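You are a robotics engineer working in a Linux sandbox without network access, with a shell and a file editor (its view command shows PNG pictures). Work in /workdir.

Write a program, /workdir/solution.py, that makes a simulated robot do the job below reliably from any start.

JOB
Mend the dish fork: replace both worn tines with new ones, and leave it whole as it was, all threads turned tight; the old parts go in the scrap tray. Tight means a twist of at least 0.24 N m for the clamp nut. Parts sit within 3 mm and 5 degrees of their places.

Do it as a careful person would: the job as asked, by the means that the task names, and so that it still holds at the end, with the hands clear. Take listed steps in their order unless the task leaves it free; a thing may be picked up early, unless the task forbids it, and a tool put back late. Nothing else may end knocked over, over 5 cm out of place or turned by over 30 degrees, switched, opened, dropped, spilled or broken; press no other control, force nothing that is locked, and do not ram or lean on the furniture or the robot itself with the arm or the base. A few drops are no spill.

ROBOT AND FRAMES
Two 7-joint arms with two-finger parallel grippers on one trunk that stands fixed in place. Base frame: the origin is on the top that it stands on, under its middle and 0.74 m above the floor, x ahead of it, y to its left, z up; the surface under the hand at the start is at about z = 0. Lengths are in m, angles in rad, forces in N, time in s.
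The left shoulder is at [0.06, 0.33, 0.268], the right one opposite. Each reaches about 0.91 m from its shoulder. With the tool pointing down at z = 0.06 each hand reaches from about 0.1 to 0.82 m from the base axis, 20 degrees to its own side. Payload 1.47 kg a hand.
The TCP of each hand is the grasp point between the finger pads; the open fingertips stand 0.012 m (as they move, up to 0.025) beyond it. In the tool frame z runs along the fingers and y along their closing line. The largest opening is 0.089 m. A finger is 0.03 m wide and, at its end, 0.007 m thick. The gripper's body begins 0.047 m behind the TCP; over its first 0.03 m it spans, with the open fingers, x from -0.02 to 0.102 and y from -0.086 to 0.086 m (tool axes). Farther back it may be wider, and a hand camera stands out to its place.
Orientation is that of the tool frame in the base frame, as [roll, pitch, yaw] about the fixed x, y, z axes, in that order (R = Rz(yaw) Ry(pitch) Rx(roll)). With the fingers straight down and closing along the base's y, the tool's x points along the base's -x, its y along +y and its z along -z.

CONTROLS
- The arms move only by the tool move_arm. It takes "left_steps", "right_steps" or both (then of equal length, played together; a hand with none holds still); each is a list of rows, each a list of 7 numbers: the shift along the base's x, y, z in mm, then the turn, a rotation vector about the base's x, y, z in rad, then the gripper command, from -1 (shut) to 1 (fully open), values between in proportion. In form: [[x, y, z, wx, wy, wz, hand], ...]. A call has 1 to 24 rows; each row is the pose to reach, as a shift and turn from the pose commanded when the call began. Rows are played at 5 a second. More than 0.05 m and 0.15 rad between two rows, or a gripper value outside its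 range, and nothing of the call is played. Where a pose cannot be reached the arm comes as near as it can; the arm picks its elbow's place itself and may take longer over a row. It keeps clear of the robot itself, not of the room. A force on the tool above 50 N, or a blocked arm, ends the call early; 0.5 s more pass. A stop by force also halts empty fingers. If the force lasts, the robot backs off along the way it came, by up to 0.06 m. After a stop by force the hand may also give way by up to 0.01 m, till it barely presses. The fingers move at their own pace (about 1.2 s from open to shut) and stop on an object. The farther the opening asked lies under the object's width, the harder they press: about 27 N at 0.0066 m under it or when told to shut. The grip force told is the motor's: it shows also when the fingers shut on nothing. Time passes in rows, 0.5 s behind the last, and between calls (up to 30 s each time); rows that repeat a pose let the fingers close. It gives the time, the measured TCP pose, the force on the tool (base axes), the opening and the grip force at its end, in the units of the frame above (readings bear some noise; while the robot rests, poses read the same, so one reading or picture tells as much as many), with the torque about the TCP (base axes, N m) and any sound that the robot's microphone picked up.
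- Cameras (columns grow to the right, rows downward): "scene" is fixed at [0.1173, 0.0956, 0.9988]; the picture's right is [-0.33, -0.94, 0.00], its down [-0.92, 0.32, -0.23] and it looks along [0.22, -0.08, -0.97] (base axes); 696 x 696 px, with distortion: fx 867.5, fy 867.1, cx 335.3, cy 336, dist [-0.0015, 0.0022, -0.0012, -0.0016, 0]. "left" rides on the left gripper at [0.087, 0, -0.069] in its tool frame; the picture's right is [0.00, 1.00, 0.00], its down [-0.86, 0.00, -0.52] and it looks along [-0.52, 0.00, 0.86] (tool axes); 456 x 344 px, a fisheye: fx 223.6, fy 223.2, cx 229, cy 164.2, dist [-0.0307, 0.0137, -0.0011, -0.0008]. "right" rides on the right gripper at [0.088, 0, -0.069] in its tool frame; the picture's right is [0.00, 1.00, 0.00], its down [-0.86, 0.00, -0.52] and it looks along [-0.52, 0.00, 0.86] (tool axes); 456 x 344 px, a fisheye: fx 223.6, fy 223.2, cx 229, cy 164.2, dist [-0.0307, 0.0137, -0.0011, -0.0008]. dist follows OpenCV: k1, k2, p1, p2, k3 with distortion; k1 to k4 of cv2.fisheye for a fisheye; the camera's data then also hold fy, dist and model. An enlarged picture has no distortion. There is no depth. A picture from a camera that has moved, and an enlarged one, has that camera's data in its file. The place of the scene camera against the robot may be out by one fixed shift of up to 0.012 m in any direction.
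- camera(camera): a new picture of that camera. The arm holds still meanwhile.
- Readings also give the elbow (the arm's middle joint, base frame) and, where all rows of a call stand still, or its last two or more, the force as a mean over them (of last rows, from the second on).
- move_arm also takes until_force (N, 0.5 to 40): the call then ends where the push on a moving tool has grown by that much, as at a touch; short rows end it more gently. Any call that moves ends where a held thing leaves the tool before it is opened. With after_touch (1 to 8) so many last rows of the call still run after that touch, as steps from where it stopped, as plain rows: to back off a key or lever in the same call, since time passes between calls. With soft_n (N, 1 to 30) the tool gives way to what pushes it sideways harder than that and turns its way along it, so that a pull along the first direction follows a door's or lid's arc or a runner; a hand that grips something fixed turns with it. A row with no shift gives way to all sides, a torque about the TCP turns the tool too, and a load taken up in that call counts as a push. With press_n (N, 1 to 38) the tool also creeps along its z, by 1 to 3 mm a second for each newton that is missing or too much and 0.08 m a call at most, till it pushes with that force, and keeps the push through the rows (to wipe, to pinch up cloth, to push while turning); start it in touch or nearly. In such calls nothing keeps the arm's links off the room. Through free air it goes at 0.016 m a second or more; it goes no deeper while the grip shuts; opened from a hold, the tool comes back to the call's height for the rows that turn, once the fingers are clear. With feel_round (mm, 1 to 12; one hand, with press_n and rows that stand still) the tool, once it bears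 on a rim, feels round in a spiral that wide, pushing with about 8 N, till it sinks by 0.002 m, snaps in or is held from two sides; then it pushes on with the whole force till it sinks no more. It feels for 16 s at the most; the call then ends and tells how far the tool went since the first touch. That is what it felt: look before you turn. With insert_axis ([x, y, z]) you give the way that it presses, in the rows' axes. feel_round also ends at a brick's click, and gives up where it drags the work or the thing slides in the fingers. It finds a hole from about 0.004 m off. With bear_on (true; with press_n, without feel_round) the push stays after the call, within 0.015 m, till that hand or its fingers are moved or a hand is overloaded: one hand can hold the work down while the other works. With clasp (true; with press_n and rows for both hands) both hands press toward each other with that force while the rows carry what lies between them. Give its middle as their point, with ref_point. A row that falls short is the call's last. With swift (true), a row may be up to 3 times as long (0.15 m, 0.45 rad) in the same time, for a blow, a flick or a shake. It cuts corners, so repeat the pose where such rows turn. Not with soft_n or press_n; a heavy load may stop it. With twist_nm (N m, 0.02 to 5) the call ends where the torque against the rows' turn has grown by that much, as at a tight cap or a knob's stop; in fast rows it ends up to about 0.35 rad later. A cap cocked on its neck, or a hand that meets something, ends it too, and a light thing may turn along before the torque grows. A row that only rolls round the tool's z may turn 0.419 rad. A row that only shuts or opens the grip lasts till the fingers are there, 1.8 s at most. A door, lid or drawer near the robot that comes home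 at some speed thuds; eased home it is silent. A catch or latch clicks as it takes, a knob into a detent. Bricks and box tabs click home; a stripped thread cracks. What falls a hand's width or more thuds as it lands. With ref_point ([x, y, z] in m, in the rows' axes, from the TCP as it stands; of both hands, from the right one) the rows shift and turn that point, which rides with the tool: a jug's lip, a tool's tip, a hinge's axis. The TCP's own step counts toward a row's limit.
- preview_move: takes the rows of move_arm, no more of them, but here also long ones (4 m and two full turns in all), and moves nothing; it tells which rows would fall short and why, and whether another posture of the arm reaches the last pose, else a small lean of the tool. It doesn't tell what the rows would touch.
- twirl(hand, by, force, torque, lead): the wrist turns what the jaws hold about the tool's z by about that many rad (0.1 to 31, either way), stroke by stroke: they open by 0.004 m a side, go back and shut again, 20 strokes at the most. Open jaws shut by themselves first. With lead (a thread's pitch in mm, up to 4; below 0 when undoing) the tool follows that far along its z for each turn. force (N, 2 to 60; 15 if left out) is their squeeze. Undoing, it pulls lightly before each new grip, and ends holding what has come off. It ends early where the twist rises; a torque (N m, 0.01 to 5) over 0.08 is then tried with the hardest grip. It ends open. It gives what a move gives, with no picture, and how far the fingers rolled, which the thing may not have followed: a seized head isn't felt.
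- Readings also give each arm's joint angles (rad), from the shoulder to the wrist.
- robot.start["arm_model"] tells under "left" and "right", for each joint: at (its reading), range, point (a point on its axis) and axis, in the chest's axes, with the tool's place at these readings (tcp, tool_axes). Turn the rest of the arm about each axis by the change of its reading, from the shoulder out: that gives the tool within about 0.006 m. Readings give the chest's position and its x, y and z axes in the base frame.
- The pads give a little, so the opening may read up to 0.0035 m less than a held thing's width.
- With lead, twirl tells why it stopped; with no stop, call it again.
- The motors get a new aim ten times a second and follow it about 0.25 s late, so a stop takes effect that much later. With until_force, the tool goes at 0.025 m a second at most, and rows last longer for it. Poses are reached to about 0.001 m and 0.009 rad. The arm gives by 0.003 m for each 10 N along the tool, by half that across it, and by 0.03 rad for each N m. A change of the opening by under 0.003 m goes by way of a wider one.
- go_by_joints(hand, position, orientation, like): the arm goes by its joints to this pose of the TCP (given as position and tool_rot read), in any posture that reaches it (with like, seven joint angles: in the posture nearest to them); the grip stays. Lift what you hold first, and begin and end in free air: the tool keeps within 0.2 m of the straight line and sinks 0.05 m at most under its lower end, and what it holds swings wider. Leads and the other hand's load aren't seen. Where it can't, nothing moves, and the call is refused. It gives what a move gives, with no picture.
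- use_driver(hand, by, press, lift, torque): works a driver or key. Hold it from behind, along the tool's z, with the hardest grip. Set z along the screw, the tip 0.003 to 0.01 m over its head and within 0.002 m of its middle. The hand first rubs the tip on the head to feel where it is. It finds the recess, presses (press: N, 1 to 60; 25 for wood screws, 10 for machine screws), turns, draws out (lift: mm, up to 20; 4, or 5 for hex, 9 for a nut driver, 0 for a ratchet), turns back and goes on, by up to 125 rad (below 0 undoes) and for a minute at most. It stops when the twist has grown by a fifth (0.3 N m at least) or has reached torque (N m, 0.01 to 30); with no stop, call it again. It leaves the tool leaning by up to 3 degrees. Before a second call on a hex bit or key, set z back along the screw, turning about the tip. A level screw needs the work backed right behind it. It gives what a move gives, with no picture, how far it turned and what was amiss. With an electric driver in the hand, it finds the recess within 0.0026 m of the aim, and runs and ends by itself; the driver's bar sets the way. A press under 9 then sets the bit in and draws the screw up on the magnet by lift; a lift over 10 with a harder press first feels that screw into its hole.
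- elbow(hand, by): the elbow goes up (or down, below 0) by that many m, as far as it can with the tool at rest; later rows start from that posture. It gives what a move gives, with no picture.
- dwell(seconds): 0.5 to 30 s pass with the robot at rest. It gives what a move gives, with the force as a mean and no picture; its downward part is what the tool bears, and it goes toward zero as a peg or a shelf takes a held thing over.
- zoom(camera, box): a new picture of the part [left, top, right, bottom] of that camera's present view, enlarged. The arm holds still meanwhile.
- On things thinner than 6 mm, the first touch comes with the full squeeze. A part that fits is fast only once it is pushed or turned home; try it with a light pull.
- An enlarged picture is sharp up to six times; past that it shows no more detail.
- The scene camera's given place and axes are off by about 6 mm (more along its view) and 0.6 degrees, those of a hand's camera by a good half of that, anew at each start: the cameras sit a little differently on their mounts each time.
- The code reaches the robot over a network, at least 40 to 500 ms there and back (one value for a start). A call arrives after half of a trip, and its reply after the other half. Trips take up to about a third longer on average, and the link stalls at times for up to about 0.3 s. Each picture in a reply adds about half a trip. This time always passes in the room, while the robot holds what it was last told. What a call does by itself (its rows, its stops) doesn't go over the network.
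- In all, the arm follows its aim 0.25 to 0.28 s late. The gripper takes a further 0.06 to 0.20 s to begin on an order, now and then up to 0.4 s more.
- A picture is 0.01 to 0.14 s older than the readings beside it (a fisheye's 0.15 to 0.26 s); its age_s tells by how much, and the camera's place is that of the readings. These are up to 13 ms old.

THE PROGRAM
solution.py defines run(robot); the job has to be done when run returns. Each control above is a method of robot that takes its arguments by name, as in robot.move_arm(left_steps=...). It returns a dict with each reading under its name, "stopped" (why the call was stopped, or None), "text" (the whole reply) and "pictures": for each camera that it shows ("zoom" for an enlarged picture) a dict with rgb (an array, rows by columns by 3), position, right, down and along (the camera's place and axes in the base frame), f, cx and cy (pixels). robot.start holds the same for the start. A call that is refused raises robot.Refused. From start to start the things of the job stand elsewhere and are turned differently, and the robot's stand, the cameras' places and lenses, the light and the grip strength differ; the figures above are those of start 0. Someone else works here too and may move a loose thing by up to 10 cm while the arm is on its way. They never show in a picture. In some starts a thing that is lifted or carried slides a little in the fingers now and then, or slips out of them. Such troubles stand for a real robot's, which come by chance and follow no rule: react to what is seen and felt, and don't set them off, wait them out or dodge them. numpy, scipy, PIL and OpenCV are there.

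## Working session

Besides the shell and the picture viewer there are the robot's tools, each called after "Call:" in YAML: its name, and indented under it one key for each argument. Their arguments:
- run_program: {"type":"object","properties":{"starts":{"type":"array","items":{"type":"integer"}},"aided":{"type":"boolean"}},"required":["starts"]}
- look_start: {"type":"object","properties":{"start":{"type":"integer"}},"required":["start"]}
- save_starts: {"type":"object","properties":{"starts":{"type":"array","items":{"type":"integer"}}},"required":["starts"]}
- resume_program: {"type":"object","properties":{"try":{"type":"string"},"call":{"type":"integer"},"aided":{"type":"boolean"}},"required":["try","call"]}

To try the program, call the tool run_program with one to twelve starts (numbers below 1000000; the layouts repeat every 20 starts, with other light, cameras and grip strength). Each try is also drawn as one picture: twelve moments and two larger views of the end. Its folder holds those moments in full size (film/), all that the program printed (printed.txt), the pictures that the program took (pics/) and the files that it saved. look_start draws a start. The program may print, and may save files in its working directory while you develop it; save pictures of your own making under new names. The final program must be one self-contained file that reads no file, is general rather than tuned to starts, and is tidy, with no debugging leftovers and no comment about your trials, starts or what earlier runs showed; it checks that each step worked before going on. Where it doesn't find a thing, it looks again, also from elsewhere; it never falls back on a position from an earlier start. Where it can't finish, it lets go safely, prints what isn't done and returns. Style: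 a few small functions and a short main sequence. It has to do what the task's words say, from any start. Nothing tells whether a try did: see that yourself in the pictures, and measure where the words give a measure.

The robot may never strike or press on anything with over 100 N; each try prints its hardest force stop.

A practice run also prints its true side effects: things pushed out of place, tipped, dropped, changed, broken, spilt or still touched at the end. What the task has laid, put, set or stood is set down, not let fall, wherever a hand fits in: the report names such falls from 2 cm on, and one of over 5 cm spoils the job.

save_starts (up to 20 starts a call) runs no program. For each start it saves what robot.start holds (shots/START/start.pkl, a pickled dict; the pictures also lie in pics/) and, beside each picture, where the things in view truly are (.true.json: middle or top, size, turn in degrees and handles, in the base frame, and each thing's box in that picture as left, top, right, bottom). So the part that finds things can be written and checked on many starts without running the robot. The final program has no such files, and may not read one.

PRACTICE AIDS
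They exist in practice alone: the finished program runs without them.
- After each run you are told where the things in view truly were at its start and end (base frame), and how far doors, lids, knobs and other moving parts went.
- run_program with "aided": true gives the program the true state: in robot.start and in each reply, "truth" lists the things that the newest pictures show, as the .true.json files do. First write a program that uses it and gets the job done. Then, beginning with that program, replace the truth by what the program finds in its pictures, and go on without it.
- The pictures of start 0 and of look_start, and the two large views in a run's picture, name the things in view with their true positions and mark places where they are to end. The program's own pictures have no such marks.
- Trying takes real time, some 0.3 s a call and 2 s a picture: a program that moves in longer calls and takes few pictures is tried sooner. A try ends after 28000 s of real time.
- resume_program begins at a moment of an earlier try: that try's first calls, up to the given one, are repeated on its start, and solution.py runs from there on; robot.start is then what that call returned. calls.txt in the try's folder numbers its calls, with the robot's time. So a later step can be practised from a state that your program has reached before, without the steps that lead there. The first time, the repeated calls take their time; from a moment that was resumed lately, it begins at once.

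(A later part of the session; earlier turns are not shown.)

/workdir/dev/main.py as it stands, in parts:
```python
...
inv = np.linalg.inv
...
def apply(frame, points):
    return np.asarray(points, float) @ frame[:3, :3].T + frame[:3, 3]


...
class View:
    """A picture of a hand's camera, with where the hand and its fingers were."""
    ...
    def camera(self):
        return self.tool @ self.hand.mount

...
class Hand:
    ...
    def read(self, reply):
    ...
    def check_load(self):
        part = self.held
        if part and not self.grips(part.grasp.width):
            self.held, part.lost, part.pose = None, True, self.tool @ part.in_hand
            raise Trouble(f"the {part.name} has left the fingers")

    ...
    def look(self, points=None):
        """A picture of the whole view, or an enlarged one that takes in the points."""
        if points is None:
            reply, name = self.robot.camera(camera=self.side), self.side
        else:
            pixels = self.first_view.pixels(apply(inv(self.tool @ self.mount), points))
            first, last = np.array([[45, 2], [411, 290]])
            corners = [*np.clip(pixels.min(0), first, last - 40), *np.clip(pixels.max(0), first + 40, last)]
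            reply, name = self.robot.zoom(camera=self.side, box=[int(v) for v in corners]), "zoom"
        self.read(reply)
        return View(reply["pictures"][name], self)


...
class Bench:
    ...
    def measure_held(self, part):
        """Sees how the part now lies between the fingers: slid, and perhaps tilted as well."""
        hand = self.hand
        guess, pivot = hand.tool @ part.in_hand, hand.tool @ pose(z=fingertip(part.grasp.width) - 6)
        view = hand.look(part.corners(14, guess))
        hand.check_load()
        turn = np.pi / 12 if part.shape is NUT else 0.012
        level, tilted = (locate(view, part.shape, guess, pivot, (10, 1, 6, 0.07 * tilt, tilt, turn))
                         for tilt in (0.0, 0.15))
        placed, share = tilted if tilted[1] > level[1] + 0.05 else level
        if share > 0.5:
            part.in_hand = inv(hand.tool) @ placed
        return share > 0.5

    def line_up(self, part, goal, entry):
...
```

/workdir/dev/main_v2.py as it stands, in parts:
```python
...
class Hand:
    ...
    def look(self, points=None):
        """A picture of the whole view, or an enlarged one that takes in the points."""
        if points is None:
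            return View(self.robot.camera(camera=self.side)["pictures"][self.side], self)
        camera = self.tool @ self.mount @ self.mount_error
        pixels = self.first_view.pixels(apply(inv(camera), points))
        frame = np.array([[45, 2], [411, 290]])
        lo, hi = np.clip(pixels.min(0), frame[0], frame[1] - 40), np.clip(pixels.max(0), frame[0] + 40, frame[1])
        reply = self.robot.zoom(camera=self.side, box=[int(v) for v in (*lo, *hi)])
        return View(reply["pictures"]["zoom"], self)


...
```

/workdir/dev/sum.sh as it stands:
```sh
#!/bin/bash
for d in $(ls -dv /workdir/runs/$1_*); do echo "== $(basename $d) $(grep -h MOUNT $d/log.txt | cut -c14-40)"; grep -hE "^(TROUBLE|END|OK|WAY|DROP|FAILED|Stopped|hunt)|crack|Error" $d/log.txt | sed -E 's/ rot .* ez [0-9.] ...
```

Call:
run_program:
  starts: [1,2,4,6,7,9,11,12,13,16]

```text
start 1: the program ran to its end; ended at 11 s after 4 calls; force stops 0; side effects: none; picture: runs/015_start1/film.png
truly, at the start (base frame, m): new tine middle [0.381, 0.01, 0.009], turned -70.0 degrees; new tine middle [0.463, 0.004, 0.009], turned -91.0 degrees; fork hood middle [0.296, -0.1, 0.065], turned -90.0 degrees; worn tine middle [0.27, -0.011, 0.053], turned -90.0 degrees; worn tine middle [0.322, -0.011, 0.053], turned -90.0 degrees; scrap tray top [0.303, 0.266, 0.004], turned -103.0 degrees; scrap tray middle [0.303, 0.266, 0.015], turned -103.0 degrees; leaflet middle [0.619, 0.011, 0.133], turned -90.0 degrees
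truly, at the end (base frame, m): new tine middle [0.381, 0.01, 0.009], turned -70.0 degrees; new tine middle [0.463, 0.004, 0.009], turned -91.0 degrees; fork hood middle [0.296, -0.1, 0.065], turned -90.0 degrees; worn tine middle [0.27, -0.011, 0.053], turned -90.0 degrees; worn tine middle [0.322, -0.011, 0.053], turned -90.0 degrees; scrap tray top [0.303, 0.266, 0.004], turned -103.0 degrees; number tag middle [0.271, -0.56, 0.024], turned 0.0 degrees; tag holder middle [0.271, -0.56, 0.01], turned -90.0 degrees; tag reader middle [0.356, -0.575, 0.008], turned -86.0 degrees; thumb nut middle [0.356, -0.51, 0.009], turned 90.0 degrees; leaflet middle [0.619, 0.011, 0.133], turned -90.0 degrees; stop pin middle [0.361, -0.45, 0.011], turned 90.0 degrees; thumb nut middle [0.416, -0.51, 0.009], turned 90.0 degrees; stop pin middle [0.416, -0.45, 0.011], turned 90.0 degrees; stop bar middle [0.441, -0.6, 0.006], turned -2.0 degrees; lane frame middle [0.301, -0.812, 0.033], turned -90.0 degrees

start 2: the program ran to its end; ended at 13 s after 4 calls; force stops 0; side effects: none; picture: runs/015_start2/film.png
truly, at the start (base frame, m): new tine middle [0.294, 0.126, 0.009], turned -15.0 degrees; new tine middle [0.469, 0.073, 0.009], turned 100.0 degrees; fork hood middle [0.296, -0.1, 0.065], turned -90.0 degrees; worn tine middle [0.27, -0.011, 0.053], turned -90.0 degrees; worn tine middle [0.322, -0.011, 0.053], turned -90.0 degrees; scrap tray top [0.402, 0.289, 0.004], turned -83.0 degrees; scrap tray middle [0.402, 0.289, 0.015], turned -83.0 degrees; leaflet middle [0.623, -0.05, 0.133], turned -90.0 degrees; stop pin middle [0.361, -0.45, 0.011], turned 90.0 degrees; stop pin middle [0.416, -0.45, 0.011], turned 90.0 degrees; yellow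 lane button middle [0.271, 0.554, 0.024], turned -90.0 degrees
truly, at the end (base frame, m): new tine middle [0.294, 0.126, 0.009], turned -15.0 degrees; new tine middle [0.469, 0.073, 0.009], turned 100.0 degrees; fork hood middle [0.296, -0.1, 0.065], turned -90.0 degrees; worn tine middle [0.27, -0.011, 0.053], turned -90.0 degrees; worn tine middle [0.322, -0.011, 0.053], turned -90.0 degrees; scrap tray top [0.402, 0.289, 0.004], turned -83.0 degrees; number tag middle [0.271, -0.56, 0.024], turned 0.0 degrees; tag holder middle [0.271, -0.56, 0.01], turned -90.0 degrees; leaflet middle [0.623, -0.05, 0.133], turned -90.0 degrees; thumb nut middle [0.356, -0.51, 0.009], turned 90.0 degrees; tag reader middle [0.356, -0.575, 0.008], turned -86.0 degrees; stop pin middle [0.361, -0.45, 0.011], turned 90.0 degrees; thumb nut middle [0.416, -0.51, 0.009], turned 90.0 degrees; stop pin middle [0.416, -0.45, 0.011], turned 90.0 degrees; stop bar middle [0.441, -0.6, 0.006], turned -2.0 degrees; lane frame middle [0.301, -0.812, 0.033], turned -90.0 degrees

start 4: the program ran to its end; ended at 19 s after 6 calls; force stops 0; side effects: none; picture: runs/015_start4/film.png
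truly, at the start (base frame, m): new tine middle [0.376, 0.225, 0.009], turned -97.0 degrees; new tine middle [0.449, 0.039, 0.009], turned -86.0 degrees; fork hood middle [0.296, 0.1, 0.065], turned -90.0 degrees; worn tine middle [0.27, 0.189, 0.053], turned -90.0 degrees; worn tine middle [0.322, 0.189, 0.053], turned -90.0 degrees; scrap tray top [0.253, 0.506, 0.004], turned -71.0 degrees; scrap tray middle [0.253, 0.506, 0.015], turned -71.0 degrees; leaflet middle [0.616, 0.184, 0.133], turned -89.0 degrees; yellow lane button middle [0.271, 0.754, 0.024], turned -90.0 degrees; red lane button middle [0.221, 0.754, 0.024], turned -90.0 degrees; blue lane button middle [0.321, 0.806, 0.024], turned -90.0 degrees; button holder middle [0.246, 0.78, 0.012], turned -90.0 degrees; white lane button middle [0.271, 0.806, 0.024], turned -90.0 degrees; black lane button middle [0.171, 0.754, 0.024], turned -90.0 degrees; orange lane button middle [0.221, 0.806, 0.024], turned -90.0 degrees; stop pin middle [0.416, -0.25, 0.011], turned 90.0 degrees
truly, at the end (base frame, m): new tine middle [0.376, 0.225, 0.009], turned -97.0 degrees; new tine middle [0.449, 0.039, 0.009], turned -86.0 degrees; fork hood middle [0.296, 0.1, 0.065], turned -90.0 degrees; worn tine middle [0.27, 0.189, 0.053], turned -90.0 degrees; worn tine middle [0.322, 0.189, 0.053], turned -90.0 degrees; scrap tray top [0.253, 0.506, 0.004], turned -71.0 degrees; lane frame middle [0.301, -0.612, 0.033], turned -90.0 degrees; leaflet middle [0.616, 0.184, 0.133], turned -89.0 degrees; number tag middle [0.271, -0.36, 0.024], turned 0.0 degrees; stop pin middle [0.361, -0.25, 0.011], turned 90.0 degrees; guide rail middle [0.416, -0.62, 0.007], turned -91.0 degrees; tag holder middle [0.271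, -0.36, 0.01], turned -90.0 degrees; stop pin middle [0.416, -0.25, 0.011], turned 90.0 degrees; tag reader middle [0.356, -0.375, 0.008], turned -86.0 degrees; guide rail middle [0.461, -0.62, 0.007], turned -89.0 degrees; stop bar middle [0.441, -0.4, 0.006], turned -2.0 degrees

start 6: the program ran to its end; ended at 14 s after 5 calls; force stops 0; side effects: none; picture: runs/015_start6/film.png
truly, at the start (base frame, m): new tine middle [0.367, 0.022, 0.009], turned -82.0 degrees; new tine middle [0.458, 0.048, 0.009], turned 109.0 degrees; fork hood middle [0.296, -0.1, 0.065], turned -90.0 degrees; worn tine middle [0.27, -0.011, 0.053], turned -90.0 degrees; worn tine middle [0.322, -0.011, 0.053], turned -90.0 degrees; scrap tray top [0.333, 0.254, 0.004], turned -97.0 degrees; scrap tray middle [0.333, 0.254, 0.015], turned -97.0 degrees; leaflet middle [0.625, -0.03, 0.133], turned -90.0 degrees; yellow lane button middle [0.271, 0.554, 0.024], turned -90.0 degrees
truly, at the end (base frame, m): new tine middle [0.367, 0.022, 0.009], turned -82.0 degrees; new tine middle [0.458, 0.048, 0.009], turned 109.0 degrees; fork hood middle [0.296, -0.1, 0.065], turned -90.0 degrees; worn tine middle [0.27, -0.011, 0.053], turned -90.0 degrees; worn tine middle [0.322, -0.011, 0.053], turned -90.0 degrees; scrap tray top [0.333, 0.254, 0.004], turned -97.0 degrees; number tag middle [0.271, -0.56, 0.024], turned 0.0 degrees; tag holder middle [0.271, -0.56, 0.01], turned -90.0 degrees; leaflet middle [0.625, -0.03, 0.133], turned -90.0 degrees; tag reader middle [0.356, -0.575, 0.008], turned -86.0 degrees; thumb nut middle [0.356, -0.51, 0.009], turned 90.0 degrees; stop pin middle [0.361, -0.45, 0.011], turned 90.0 degrees; thumb nut middle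 [0.416, -0.51, 0.009], turned 90.0 degrees; stop pin middle [0.416, -0.45, 0.011], turned 90.0 degrees; stop bar middle [0.441, -0.6, 0.006], turned -2.0 degrees; lane frame middle [0.301, -0.812, 0.033], turned -90.0 degrees

start 7: the program ran to its end; ended at 18 s after 6 calls; force stops 0; side effects: none; picture: runs/015_start7/film.png
truly, at the start (base frame, m): new tine middle [0.446, 0.153, 0.009], turned -96.0 degrees; new tine middle [0.161, 0.037, 0.009], turned -75.0 degrees; fork hood middle [0.296, 0.0, 0.065], turned -90.0 degrees; worn tine middle [0.27, 0.089, 0.053], turned -90.0 degrees; worn tine middle [0.322, 0.089, 0.053], turned -90.0 degrees; scrap tray top [0.268, 0.397, 0.004], turned -103.0 degrees; stop pin middle [0.416, -0.35, 0.011], turned 90.0 degrees; stop pin middle [0.361, -0.35, 0.011], turned 90.0 degrees; thumb nut middle [0.416, -0.41, 0.009], turned 90.0 degrees; thumb nut middle [0.356, -0.41, 0.009], turned 90.0 degrees; tag reader middle [0.356, -0.475, 0.008], turned -86.0 degrees; scrap tray middle [0.268, 0.397, 0.015], turned -103.0 degrees; stop bar middle [0.441, -0.5, 0.006], turned -2.0 degrees; number tag middle [0.271, -0.46, 0.024], turned 0.0 degrees; tag holder middle [0.271, -0.46, 0.01], turned -90.0 degrees; leaflet middle [0.62, 0.129, 0.133], turned -91.0 degrees
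truly, at the end (base frame, m): new tine middle [0.446, 0.153, 0.009], turned -96.0 degrees; new tine middle [0.161, 0.037, 0.009], turned -75.0 degrees; fork hood middle [0.296, 0.0, 0.065], turned -90.0 degrees; worn tine middle [0.27, 0.089, 0.053], turned -90.0 degrees; worn tine middle [0.322, 0.089, 0.053], turned -90.0 degrees; scrap tray top [0.268, 0.397, 0.004], turned -103.0 degrees; number tag middle [0.271, -0.46, 0.024], turned 0.0 degrees; tag holder middle [0.271, -0.46, 0.01], turned -90.0 degrees; leaflet middle [0.62, 0.129, 0.133], turned -91.0 degrees; lane frame middle [0.301, -0.712, 0.033], turned -90.0 degrees; tag reader middle [0.356, -0.475, 0.008], turned -86.0 degrees; stop pin middle [0.361, -0.35, 0.011], turned 90.0 degrees; thumb nut middle [0.356, -0.41, 0.009], turned 90.0 degrees; stop pin middle [0.416, -0.35, 0.011], turned 90.0 degrees; stop bar middle [0.441, -0.5, 0.006], turned -2.0 degrees; thumb nut middle [0.416, -0.41, 0.009], turned 90.0 degrees

start 9: the program ran to its end; ended at 9 s after 3 calls; force stops 0; side effects: none; picture: runs/015_start9/film.png
truly, at the start (base frame, m): new tine middle [0.159, 0.061, 0.009], turned -125.0 degrees; new tine middle [0.29, 0.201, 0.009], turned 0.0 degrees; fork hood middle [0.296, -0.05, 0.065], turned -90.0 degrees; worn tine middle [0.27, 0.039, 0.053], turned -90.0 degrees; worn tine middle [0.322, 0.039, 0.053], turned -90.0 degrees; scrap tray top [0.28, 0.351, 0.004], turned -112.0 degrees; stop pin middle [0.416, -0.4, 0.011], turned 90.0 degrees; scrap tray middle [0.28, 0.351, 0.015], turned -112.0 degrees; stop pin middle [0.361, -0.4, 0.011], turned 90.0 degrees; thumb nut middle [0.416, -0.46, 0.009], turned 90.0 degrees; thumb nut middle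 [0.356, -0.46, 0.009], turned 90.0 degrees; tag reader middle [0.356, -0.525, 0.008], turned -86.0 degrees; number tag middle [0.271, -0.51, 0.024], turned 0.0 degrees; stop bar middle [0.441, -0.55, 0.006], turned -2.0 degrees; tag holder middle [0.271, -0.51, 0.01], turned -90.0 degrees; yellow lane button middle [0.271, 0.604, 0.024], turned -90.0 degrees
truly, at the end (base frame, m): new tine middle [0.159, 0.061, 0.009], turned -125.0 degrees; new tine middle [0.29, 0.201, 0.009], turned 0.0 degrees; fork hood middle [0.296, -0.05, 0.065], turned -90.0 degrees; worn tine middle [0.27, 0.039, 0.053], turned -90.0 degrees; worn tine middle [0.322, 0.039, 0.053], turned -90.0 degrees; scrap tray top [0.28, 0.351, 0.004], turned -112.0 degrees; number tag middle [0.271, -0.51, 0.024], turned 0.0 degrees; tag holder middle [0.271, -0.51, 0.01], turned -90.0 degrees; leaflet middle [0.625, 0.02, 0.133], turned -90.0 degrees; tag reader middle [0.356, -0.525, 0.008], turned -86.0 degrees; thumb nut middle [0.356, -0.46, 0.009], turned 90.0 degrees; stop pin middle [0.361, -0.4, 0.011], turned 90.0 degrees; lane frame middle [0.301, -0.762, 0.033], turned -90.0 degrees; thumb nut middle [0.416, -0.46, 0.009], turned 90.0 degrees; stop pin middle [0.416, -0.4, 0.011], turned 90.0 degrees; stop bar middle [0.441, -0.55, 0.006], turned -2.0 degrees

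start 11: the program ran to its end; ended at 11 s after 3 calls; force stops 0; side effects: none; picture: runs/015_start11/film.png
truly, at the start (base frame, m): new tine middle [0.397, -0.031, 0.009], turned 101.0 degrees; new tine middle [0.465, 0.024, 0.009], turned -86.0 degrees; fork hood middle [0.296, -0.1, 0.065], turned -90.0 degrees; worn tine middle [0.27, -0.011, 0.053], turned -90.0 degrees; worn tine middle [0.322, -0.011, 0.053], turned -90.0 degrees; scrap tray top [0.447, 0.256, 0.004], turned -90.0 degrees; leaflet middle [0.605, -0.1, 0.133], turned -90.0 degrees; scrap tray middle [0.447, 0.256, 0.015], turned -90.0 degrees
truly, at the end (base frame, m): new tine middle [0.397, -0.031, 0.009], turned 101.0 degrees; new tine middle [0.465, 0.024, 0.009], turned -86.0 degrees; fork hood middle [0.296, -0.1, 0.065], turned -90.0 degrees; worn tine middle [0.27, -0.011, 0.053], turned -90.0 degrees; worn tine middle [0.322, -0.011, 0.053], turned -90.0 degrees; scrap tray top [0.447, 0.256, 0.004], turned -90.0 degrees; leaflet middle [0.605, -0.1, 0.133], turned -90.0 degrees; number tag middle [0.271, -0.56, 0.024], turned 0.0 degrees; tag holder middle [0.271, -0.56, 0.01], turned -90.0 degrees; tag reader middle [0.356, -0.575, 0.008], turned -86.0 degrees; thumb nut middle [0.356, -0.51, 0.009], turned 90.0 degrees; stop pin middle [0.361, -0.45, 0.011], turned 90.0 degrees; thumb nut middle [0.416, -0.51, 0.009], turned 90.0 degrees; stop pin middle [0.416, -0.45, 0.011], turned 90.0 degrees; stop bar middle [0.441, -0.6, 0.006], turned -2.0 degrees; lane frame middle [0.301, -0.812, 0.033], turned -90.0 degrees

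start 12: the program ran to its end; ended at 11 s after 3 calls; force stops 0; side effects: none; picture: runs/015_start12/film.png
truly, at the start (base frame, m): new tine middle [0.374, 0.005, 0.009], turned -96.0 degrees; new tine middle [0.448, -0.016, 0.009], turned -89.0 degrees; fork hood middle [0.296, -0.1, 0.065], turned -90.0 degrees; worn tine middle [0.27, -0.011, 0.053], turned -90.0 degrees; worn tine middle [0.322, -0.011, 0.053], turned -90.0 degrees; scrap tray top [0.336, 0.217, 0.004], turned -87.0 degrees; scrap tray middle [0.336, 0.217, 0.015], turned -87.0 degrees; leaflet middle [0.606, -0.025, 0.133], turned -86.0 degrees
truly, at the end (base frame, m): new tine middle [0.374, 0.005, 0.009], turned -96.0 degrees; new tine middle [0.448, -0.016, 0.009], turned -89.0 degrees; fork hood middle [0.296, -0.1, 0.065], turned -90.0 degrees; worn tine middle [0.27, -0.011, 0.053], turned -90.0 degrees; worn tine middle [0.322, -0.011, 0.053], turned -90.0 degrees; scrap tray top [0.336, 0.217, 0.004], turned -87.0 degrees; number tag middle [0.271, -0.56, 0.024], turned 0.0 degrees; leaflet middle [0.606, -0.025, 0.133], turned -86.0 degrees; tag holder middle [0.271, -0.56, 0.01], turned -90.0 degrees; thumb nut middle [0.356, -0.51, 0.009], turned 90.0 degrees; tag reader middle [0.356, -0.575, 0.008], turned -86.0 degrees; stop pin middle [0.361, -0.45, 0.011], turned 90.0 degrees; thumb nut middle [0.416, -0.51, 0.009], turned 90.0 degrees; scrap tray middle [0.336, 0.217, 0.015], turned -87.0 degrees; stop pin middle [0.416, -0.45, 0.011], turned 90.0 degrees; stop bar middle [0.441, -0.6, 0.006], turned -2.0 degrees

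start 13: the program ran to its end; ended at 12 s after 4 calls; force stops 0; side effects: none; picture: runs/015_start13/film.png
truly, at the start (base frame, m): new tine middle [0.382, 0.179, 0.009], turned 104.0 degrees; new tine middle [0.463, 0.115, 0.009], turned -85.0 degrees; fork hood middle [0.296, 0.0, 0.065], turned -90.0 degrees; worn tine middle [0.27, 0.089, 0.053], turned -90.0 degrees; worn tine middle [0.322, 0.089, 0.053], turned -90.0 degrees; scrap tray top [0.367, 0.411, 0.004], turned -74.0 degrees; leaflet middle [0.615, 0.077, 0.133], turned -90.0 degrees; scrap tray middle [0.367, 0.411, 0.015], turned -74.0 degrees; stop pin middle [0.416, -0.35, 0.011], turned 90.0 degrees; stop pin middle [0.361, -0.35, 0.011], turned 90.0 degrees
truly, at the end (base frame, m): new tine middle [0.382, 0.179, 0.009], turned 104.0 degrees; new tine middle [0.463, 0.115, 0.009], turned -85.0 degrees; fork hood middle [0.296, 0.0, 0.065], turned -90.0 degrees; worn tine middle [0.27, 0.089, 0.053], turned -90.0 degrees; worn tine middle [0.322, 0.089, 0.053], turned -90.0 degrees; scrap tray top [0.367, 0.411, 0.004], turned -74.0 degrees; number tag middle [0.271, -0.46, 0.024], turned 0.0 degrees; leaflet middle [0.615, 0.077, 0.133], turned -90.0 degrees; tag holder middle [0.271, -0.46, 0.01], turned -90.0 degrees; lane frame middle [0.301, -0.712, 0.033], turned -90.0 degrees; tag reader middle [0.356, -0.475, 0.008], turned -86.0 degrees; stop pin middle [0.361, -0.35, 0.011], turned 90.0 degrees; thumb nut middle [0.356, -0.41, 0.009], turned 90.0 degrees; stop pin middle [0.416, -0.35, 0.011], turned 90.0 degrees; stop bar middle [0.441, -0.5, 0.006], turned -2.0 degrees; thumb nut middle [0.416, -0.41, 0.009], turned 90.0 degrees

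start 16: the program ran to its end; ended at 21 s after 6 calls; force stops 0; side effects: none; picture: runs/015_start16/film.png
truly, at the start (base frame, m): new tine middle [0.376, 0.162, 0.009], turned -84.0 degrees; new tine middle [0.465, 0.152, 0.009], turned -86.0 degrees; fork hood middle [0.296, 0.1, 0.065], turned -90.0 degrees; worn tine middle [0.27, 0.189, 0.053], turned -90.0 degrees; worn tine middle [0.322, 0.189, 0.053], turned -90.0 degrees; scrap tray top [0.264, 0.488, 0.004], turned -75.0 degrees; leaflet middle [0.597, 0.152, 0.133], turned -91.0 degrees; scrap tray middle [0.264, 0.488, 0.015], turned -75.0 degrees; stop pin middle [0.416, -0.25, 0.011], turned 90.0 degrees; stop pin middle [0.361, -0.25, 0.011], turned 90.0 degrees
truly, at the end (base frame, m): new tine middle [0.376, 0.162, 0.009], turned -84.0 degrees; new tine middle [0.465, 0.152, 0.009], turned -86.0 degrees; fork hood middle [0.296, 0.1, 0.065], turned -90.0 degrees; worn tine middle [0.27, 0.189, 0.053], turned -90.0 degrees; worn tine middle [0.322, 0.189, 0.053], turned -90.0 degrees; scrap tray top [0.264, 0.488, 0.004], turned -75.0 degrees; leaflet middle [0.597, 0.152, 0.133], turned -91.0 degrees; lane frame middle [0.301, -0.612, 0.033], turned -90.0 degrees; number tag middle [0.271, -0.36, 0.024], turned 0.0 degrees; stop pin middle [0.361, -0.25, 0.011], turned 90.0 degrees; guide rail middle [0.416, -0.62, 0.007], turned -91.0 degrees; tag holder middle [0.271, -0.36, 0.01], turned -90.0 degrees; stop pin middle [0.416, -0.25, 0.011], turned 90.0 degrees; tag reader middle [0.356, -0.375, 0.008], turned -86.0 degrees; guide rail middle [0.461, -0.62, 0.007], turned -89.0 degrees; stop bar middle [0.441, -0.4, 0.006], turned -2.0 degrees
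```

```bash
cd /workdir; tail -14 runs/015_start1/log.txt | cut -c1-200
```

```text
    print(f'{name} {getattr(a[0], "name", "") if a else ""} [sim {_STATE["t"]:.0f} real {_time.time() - _T0:.0f}]'); r = f(self, *a, **k)
                                                                                                                         ~^^^^^^^^^^^^^^^
  File "solution.py", line 823, in measure_fork
    views.append(hand.look(apply(self.fork, box_points(shape.outer, 40.0))))
                 ~~~~~~~~~^^^^^^^^^^^^^^^^^^^^^^^^^^^^^^^^^^^^^^^^^^^^^^^^^
  File "solution.py", line 678, in look
    self.read(reply)
    ~~~~~~~~~^^^^^^^
  File "solution.py", line 537, in read
    self.tool = pose(*1000 * np.array(reading["position"]))
                                      ~~~~~~~^^^^^^^^^^^^
KeyError: 'position'

END sim 11 real 10
```

```bash
cd /workdir; python - <<'E'
s=open('dev/main.py').read()
def rep(a,b):
    global s
    assert s.count(a)==1,(s.count(a),a); s=s.replace(a,b)
rep('''            reply, name = self.robot.camera(camera=self.side), self.side
        else:
            pixels = self.first_view.pixels(apply(inv(self.tool @ self.mount), points))
            first, last = np.array([[45, 2], [411, 290]])
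            corners = [*np.clip(pixels.min(0), first, last - 40), *np.clip(pixels.max(0), first + 40, last)]
            reply, name = self.robot.zoom(camera=self.side, box=[int(v) for v in corners]), "zoom"
        self.read(reply)
        return View(reply["pictures"][name], self)
''','''            return View(self.robot.camera(camera=self.side)["pictures"][self.side], self)
        pixels = self.first_view.pixels(apply(inv(self.tool @ self.mount), points))
        first, last = np.array([[45, 2], [411, 290]])
        corners = [*np.clip(pixels.min(0), first, last - 40), *np.clip(pixels.max(0), first + 40, last)]
        return View(self.robot.zoom(camera=self.side, box=[int(v) for v in corners])["pictures"]["zoom"], self)
''')
rep('''        view = hand.look(part.corners(14, guess))
        hand.check_load()
''','''        view = hand.look(part.corners(14, guess))
''')
rep('''            part.in_hand = inv(hand.tool) @ placed
        return share > 0.5
''','''            part.in_hand = inv(hand.tool) @ placed
''')
open('dev/main.py','w').write(s)
E
rm -rf runs/015_*; python -m pyflakes dev/main.py 2>&1 | head; cat dev/main.py dev/hooks.py > solution.py
```

```text
python3.13: No module named pyflakes
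```

Call:
run_program:
  starts: [4,6,7]

```text
start 4: the program ran to its end; ended at 47 s after 19 calls; force stops 0; side effects: none; picture: runs/016_start4/film.png
truly, at the start (base frame, m): new tine middle [0.376, 0.225, 0.009], turned -97.0 degrees; new tine middle [0.449, 0.039, 0.009], turned -86.0 degrees; fork hood middle [0.296, 0.1, 0.065], turned -90.0 degrees; worn tine middle [0.27, 0.189, 0.053], turned -90.0 degrees; worn tine middle [0.322, 0.189, 0.053], turned -90.0 degrees; scrap tray top [0.253, 0.506, 0.004], turned -71.0 degrees; scrap tray middle [0.253, 0.506, 0.015], turned -71.0 degrees; leaflet middle [0.616, 0.184, 0.133], turned -89.0 degrees; yellow lane button middle [0.271, 0.754, 0.024], turned -90.0 degrees; red lane button middle [0.221, 0.754, 0.024], turned -90.0 degrees; blue lane button middle [0.321, 0.806, 0.024], turned -90.0 degrees; button holder middle [0.246, 0.78, 0.012], turned -90.0 degrees; white lane button middle [0.271, 0.806, 0.024], turned -90.0 degrees; black lane button middle [0.171, 0.754, 0.024], turned -90.0 degrees; orange lane button middle [0.221, 0.806, 0.024], turned -90.0 degrees; stop pin middle [0.416, -0.25, 0.011], turned 90.0 degrees
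truly, at the end (base frame, m): new tine middle [0.376, 0.225, 0.009], turned -97.0 degrees; new tine middle [0.449, 0.039, 0.009], turned -86.0 degrees; fork hood middle [0.296, 0.1, 0.065], turned -90.0 degrees; worn tine middle [0.27, 0.189, 0.053], turned -90.0 degrees; worn tine middle [0.322, 0.189, 0.053], turned -90.0 degrees; scrap tray top [0.253, 0.506, 0.004], turned -71.0 degrees; leaflet middle [0.616, 0.184, 0.133], turned -89.0 degrees; lane frame middle [0.301, -0.612, 0.033], turned -90.0 degrees; number tag middle [0.271, -0.36, 0.024], turned 0.0 degrees; scrap tray middle [0.253, 0.506, 0.015], turned -71.0 degrees; guide rail middle [0.416, -0.62, 0.007], turned -91.0 degrees; tag holder middle [0.271, -0.36, 0.01], turned -90.0 degrees; tag reader middle [0.356, -0.375, 0.008], turned -86.0 degrees; guide rail middle [0.461, -0.62, 0.007], turned -89.0 degrees; stop bar middle [0.441, -0.4, 0.006], turned -2.0 degrees; thumb nut middle [0.356, -0.31, 0.009], turned 90.0 degrees

start 6: the program ran to its end; ended at 44 s after 19 calls; force stops 0; side effects: none; picture: runs/016_start6/film.png
truly, at the start (base frame, m): new tine middle [0.367, 0.022, 0.009], turned -82.0 degrees; new tine middle [0.458, 0.048, 0.009], turned 109.0 degrees; fork hood middle [0.296, -0.1, 0.065], turned -90.0 degrees; worn tine middle [0.27, -0.011, 0.053], turned -90.0 degrees; worn tine middle [0.322, -0.011, 0.053], turned -90.0 degrees; scrap tray top [0.333, 0.254, 0.004], turned -97.0 degrees; scrap tray middle [0.333, 0.254, 0.015], turned -97.0 degrees; leaflet middle [0.625, -0.03, 0.133], turned -90.0 degrees; yellow lane button middle [0.271, 0.554, 0.024], turned -90.0 degrees
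truly, at the end (base frame, m): new tine middle [0.367, 0.022, 0.009], turned -82.0 degrees; new tine middle [0.458, 0.048, 0.009], turned 109.0 degrees; fork hood middle [0.296, -0.1, 0.065], turned -90.0 degrees; worn tine middle [0.27, -0.011, 0.053], turned -90.0 degrees; worn tine middle [0.322, -0.011, 0.053], turned -90.0 degrees; scrap tray top [0.333, 0.254, 0.004], turned -97.0 degrees; number tag middle [0.271, -0.56, 0.024], turned 0.0 degrees; leaflet middle [0.625, -0.03, 0.133], turned -90.0 degrees; scrap tray middle [0.333, 0.254, 0.015], turned -97.0 degrees; tag holder middle [0.271, -0.56, 0.01], turned -90.0 degrees; tag reader middle [0.356, -0.575, 0.008], turned -86.0 degrees; thumb nut middle [0.356, -0.51, 0.009], turned 90.0 degrees; stop pin middle [0.361, -0.45, 0.011], turned 90.0 degrees; thumb nut middle [0.416, -0.51, 0.009], turned 90.0 degrees; stop pin middle [0.416, -0.45, 0.011], turned 90.0 degrees; stop bar middle [0.441, -0.6, 0.006], turned -2.0 degrees

start 7: the program ran to its end; ended at 50 s after 21 calls; force stops 0; side effects: none; picture: runs/016_start7/film.png
truly, at the start (base frame, m): new tine middle [0.446, 0.153, 0.009], turned -96.0 degrees; new tine middle [0.161, 0.037, 0.009], turned -75.0 degrees; fork hood middle [0.296, 0.0, 0.065], turned -90.0 degrees; worn tine middle [0.27, 0.089, 0.053], turned -90.0 degrees; worn tine middle [0.322, 0.089, 0.053], turned -90.0 degrees; scrap tray top [0.268, 0.397, 0.004], turned -103.0 degrees; stop pin middle [0.416, -0.35, 0.011], turned 90.0 degrees; stop pin middle [0.361, -0.35, 0.011], turned 90.0 degrees; thumb nut middle [0.416, -0.41, 0.009], turned 90.0 degrees; thumb nut middle [0.356, -0.41, 0.009], turned 90.0 degrees; tag reader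 middle [0.356, -0.475, 0.008], turned -86.0 degrees; scrap tray middle [0.268, 0.397, 0.015], turned -103.0 degrees; stop bar middle [0.441, -0.5, 0.006], turned -2.0 degrees; number tag middle [0.271, -0.46, 0.024], turned 0.0 degrees; tag holder middle [0.271, -0.46, 0.01], turned -90.0 degrees; leaflet middle [0.62, 0.129, 0.133], turned -91.0 degrees
truly, at the end (base frame, m): new tine middle [0.446, 0.153, 0.009], turned -96.0 degrees; new tine middle [0.161, 0.037, 0.009], turned -75.0 degrees; fork hood middle [0.296, 0.0, 0.065], turned -90.0 degrees; worn tine middle [0.27, 0.089, 0.053], turned -90.0 degrees; worn tine middle [0.322, 0.089, 0.053], turned -90.0 degrees; scrap tray top [0.268, 0.397, 0.004], turned -103.0 degrees; leaflet middle [0.62, 0.129, 0.133], turned -91.0 degrees; number tag middle [0.271, -0.46, 0.024], turned 0.0 degrees; tag holder middle [0.271, -0.46, 0.01], turned -90.0 degrees; lane frame middle [0.301, -0.712, 0.033], turned -90.0 degrees; tag reader middle [0.356, -0.475, 0.008], turned -86.0 degrees; scrap tray middle [0.268, 0.397, 0.015], turned -103.0 degrees; thumb nut middle [0.356, -0.41, 0.009], turned 90.0 degrees; stop bar middle [0.441, -0.5, 0.006], turned -2.0 degrees; thumb nut middle [0.416, -0.41, 0.009], turned 90.0 degrees; stop pin middle [0.361, -0.35, 0.011], turned 90.0 degrees
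```

```bash
cd /workdir; ls runs | tail -4; dev/sum.sh $(ls runs | tail -1 | cut -c1-3)
```

```text
014_start9
016_start4
016_start6
016_start7
== 016_start4 (296.0,100.1,0.0 yaw 90.0 u
TypeError: can't multiply sequence by non-int of type 'numpy.bool'|END sim 46 real 60|
== 016_start6 (296.0,-99.8,0.0 yaw 89.9 u
TypeError: can't multiply sequence by non-int of type 'numpy.bool'|END sim 44 real 59|
== 016_start7 (295.9,-0.1,0.0 yaw 90.0 up
TypeError: can't multiply sequence by non-int of type 'numpy.bool'|END sim 50 real 67|
```

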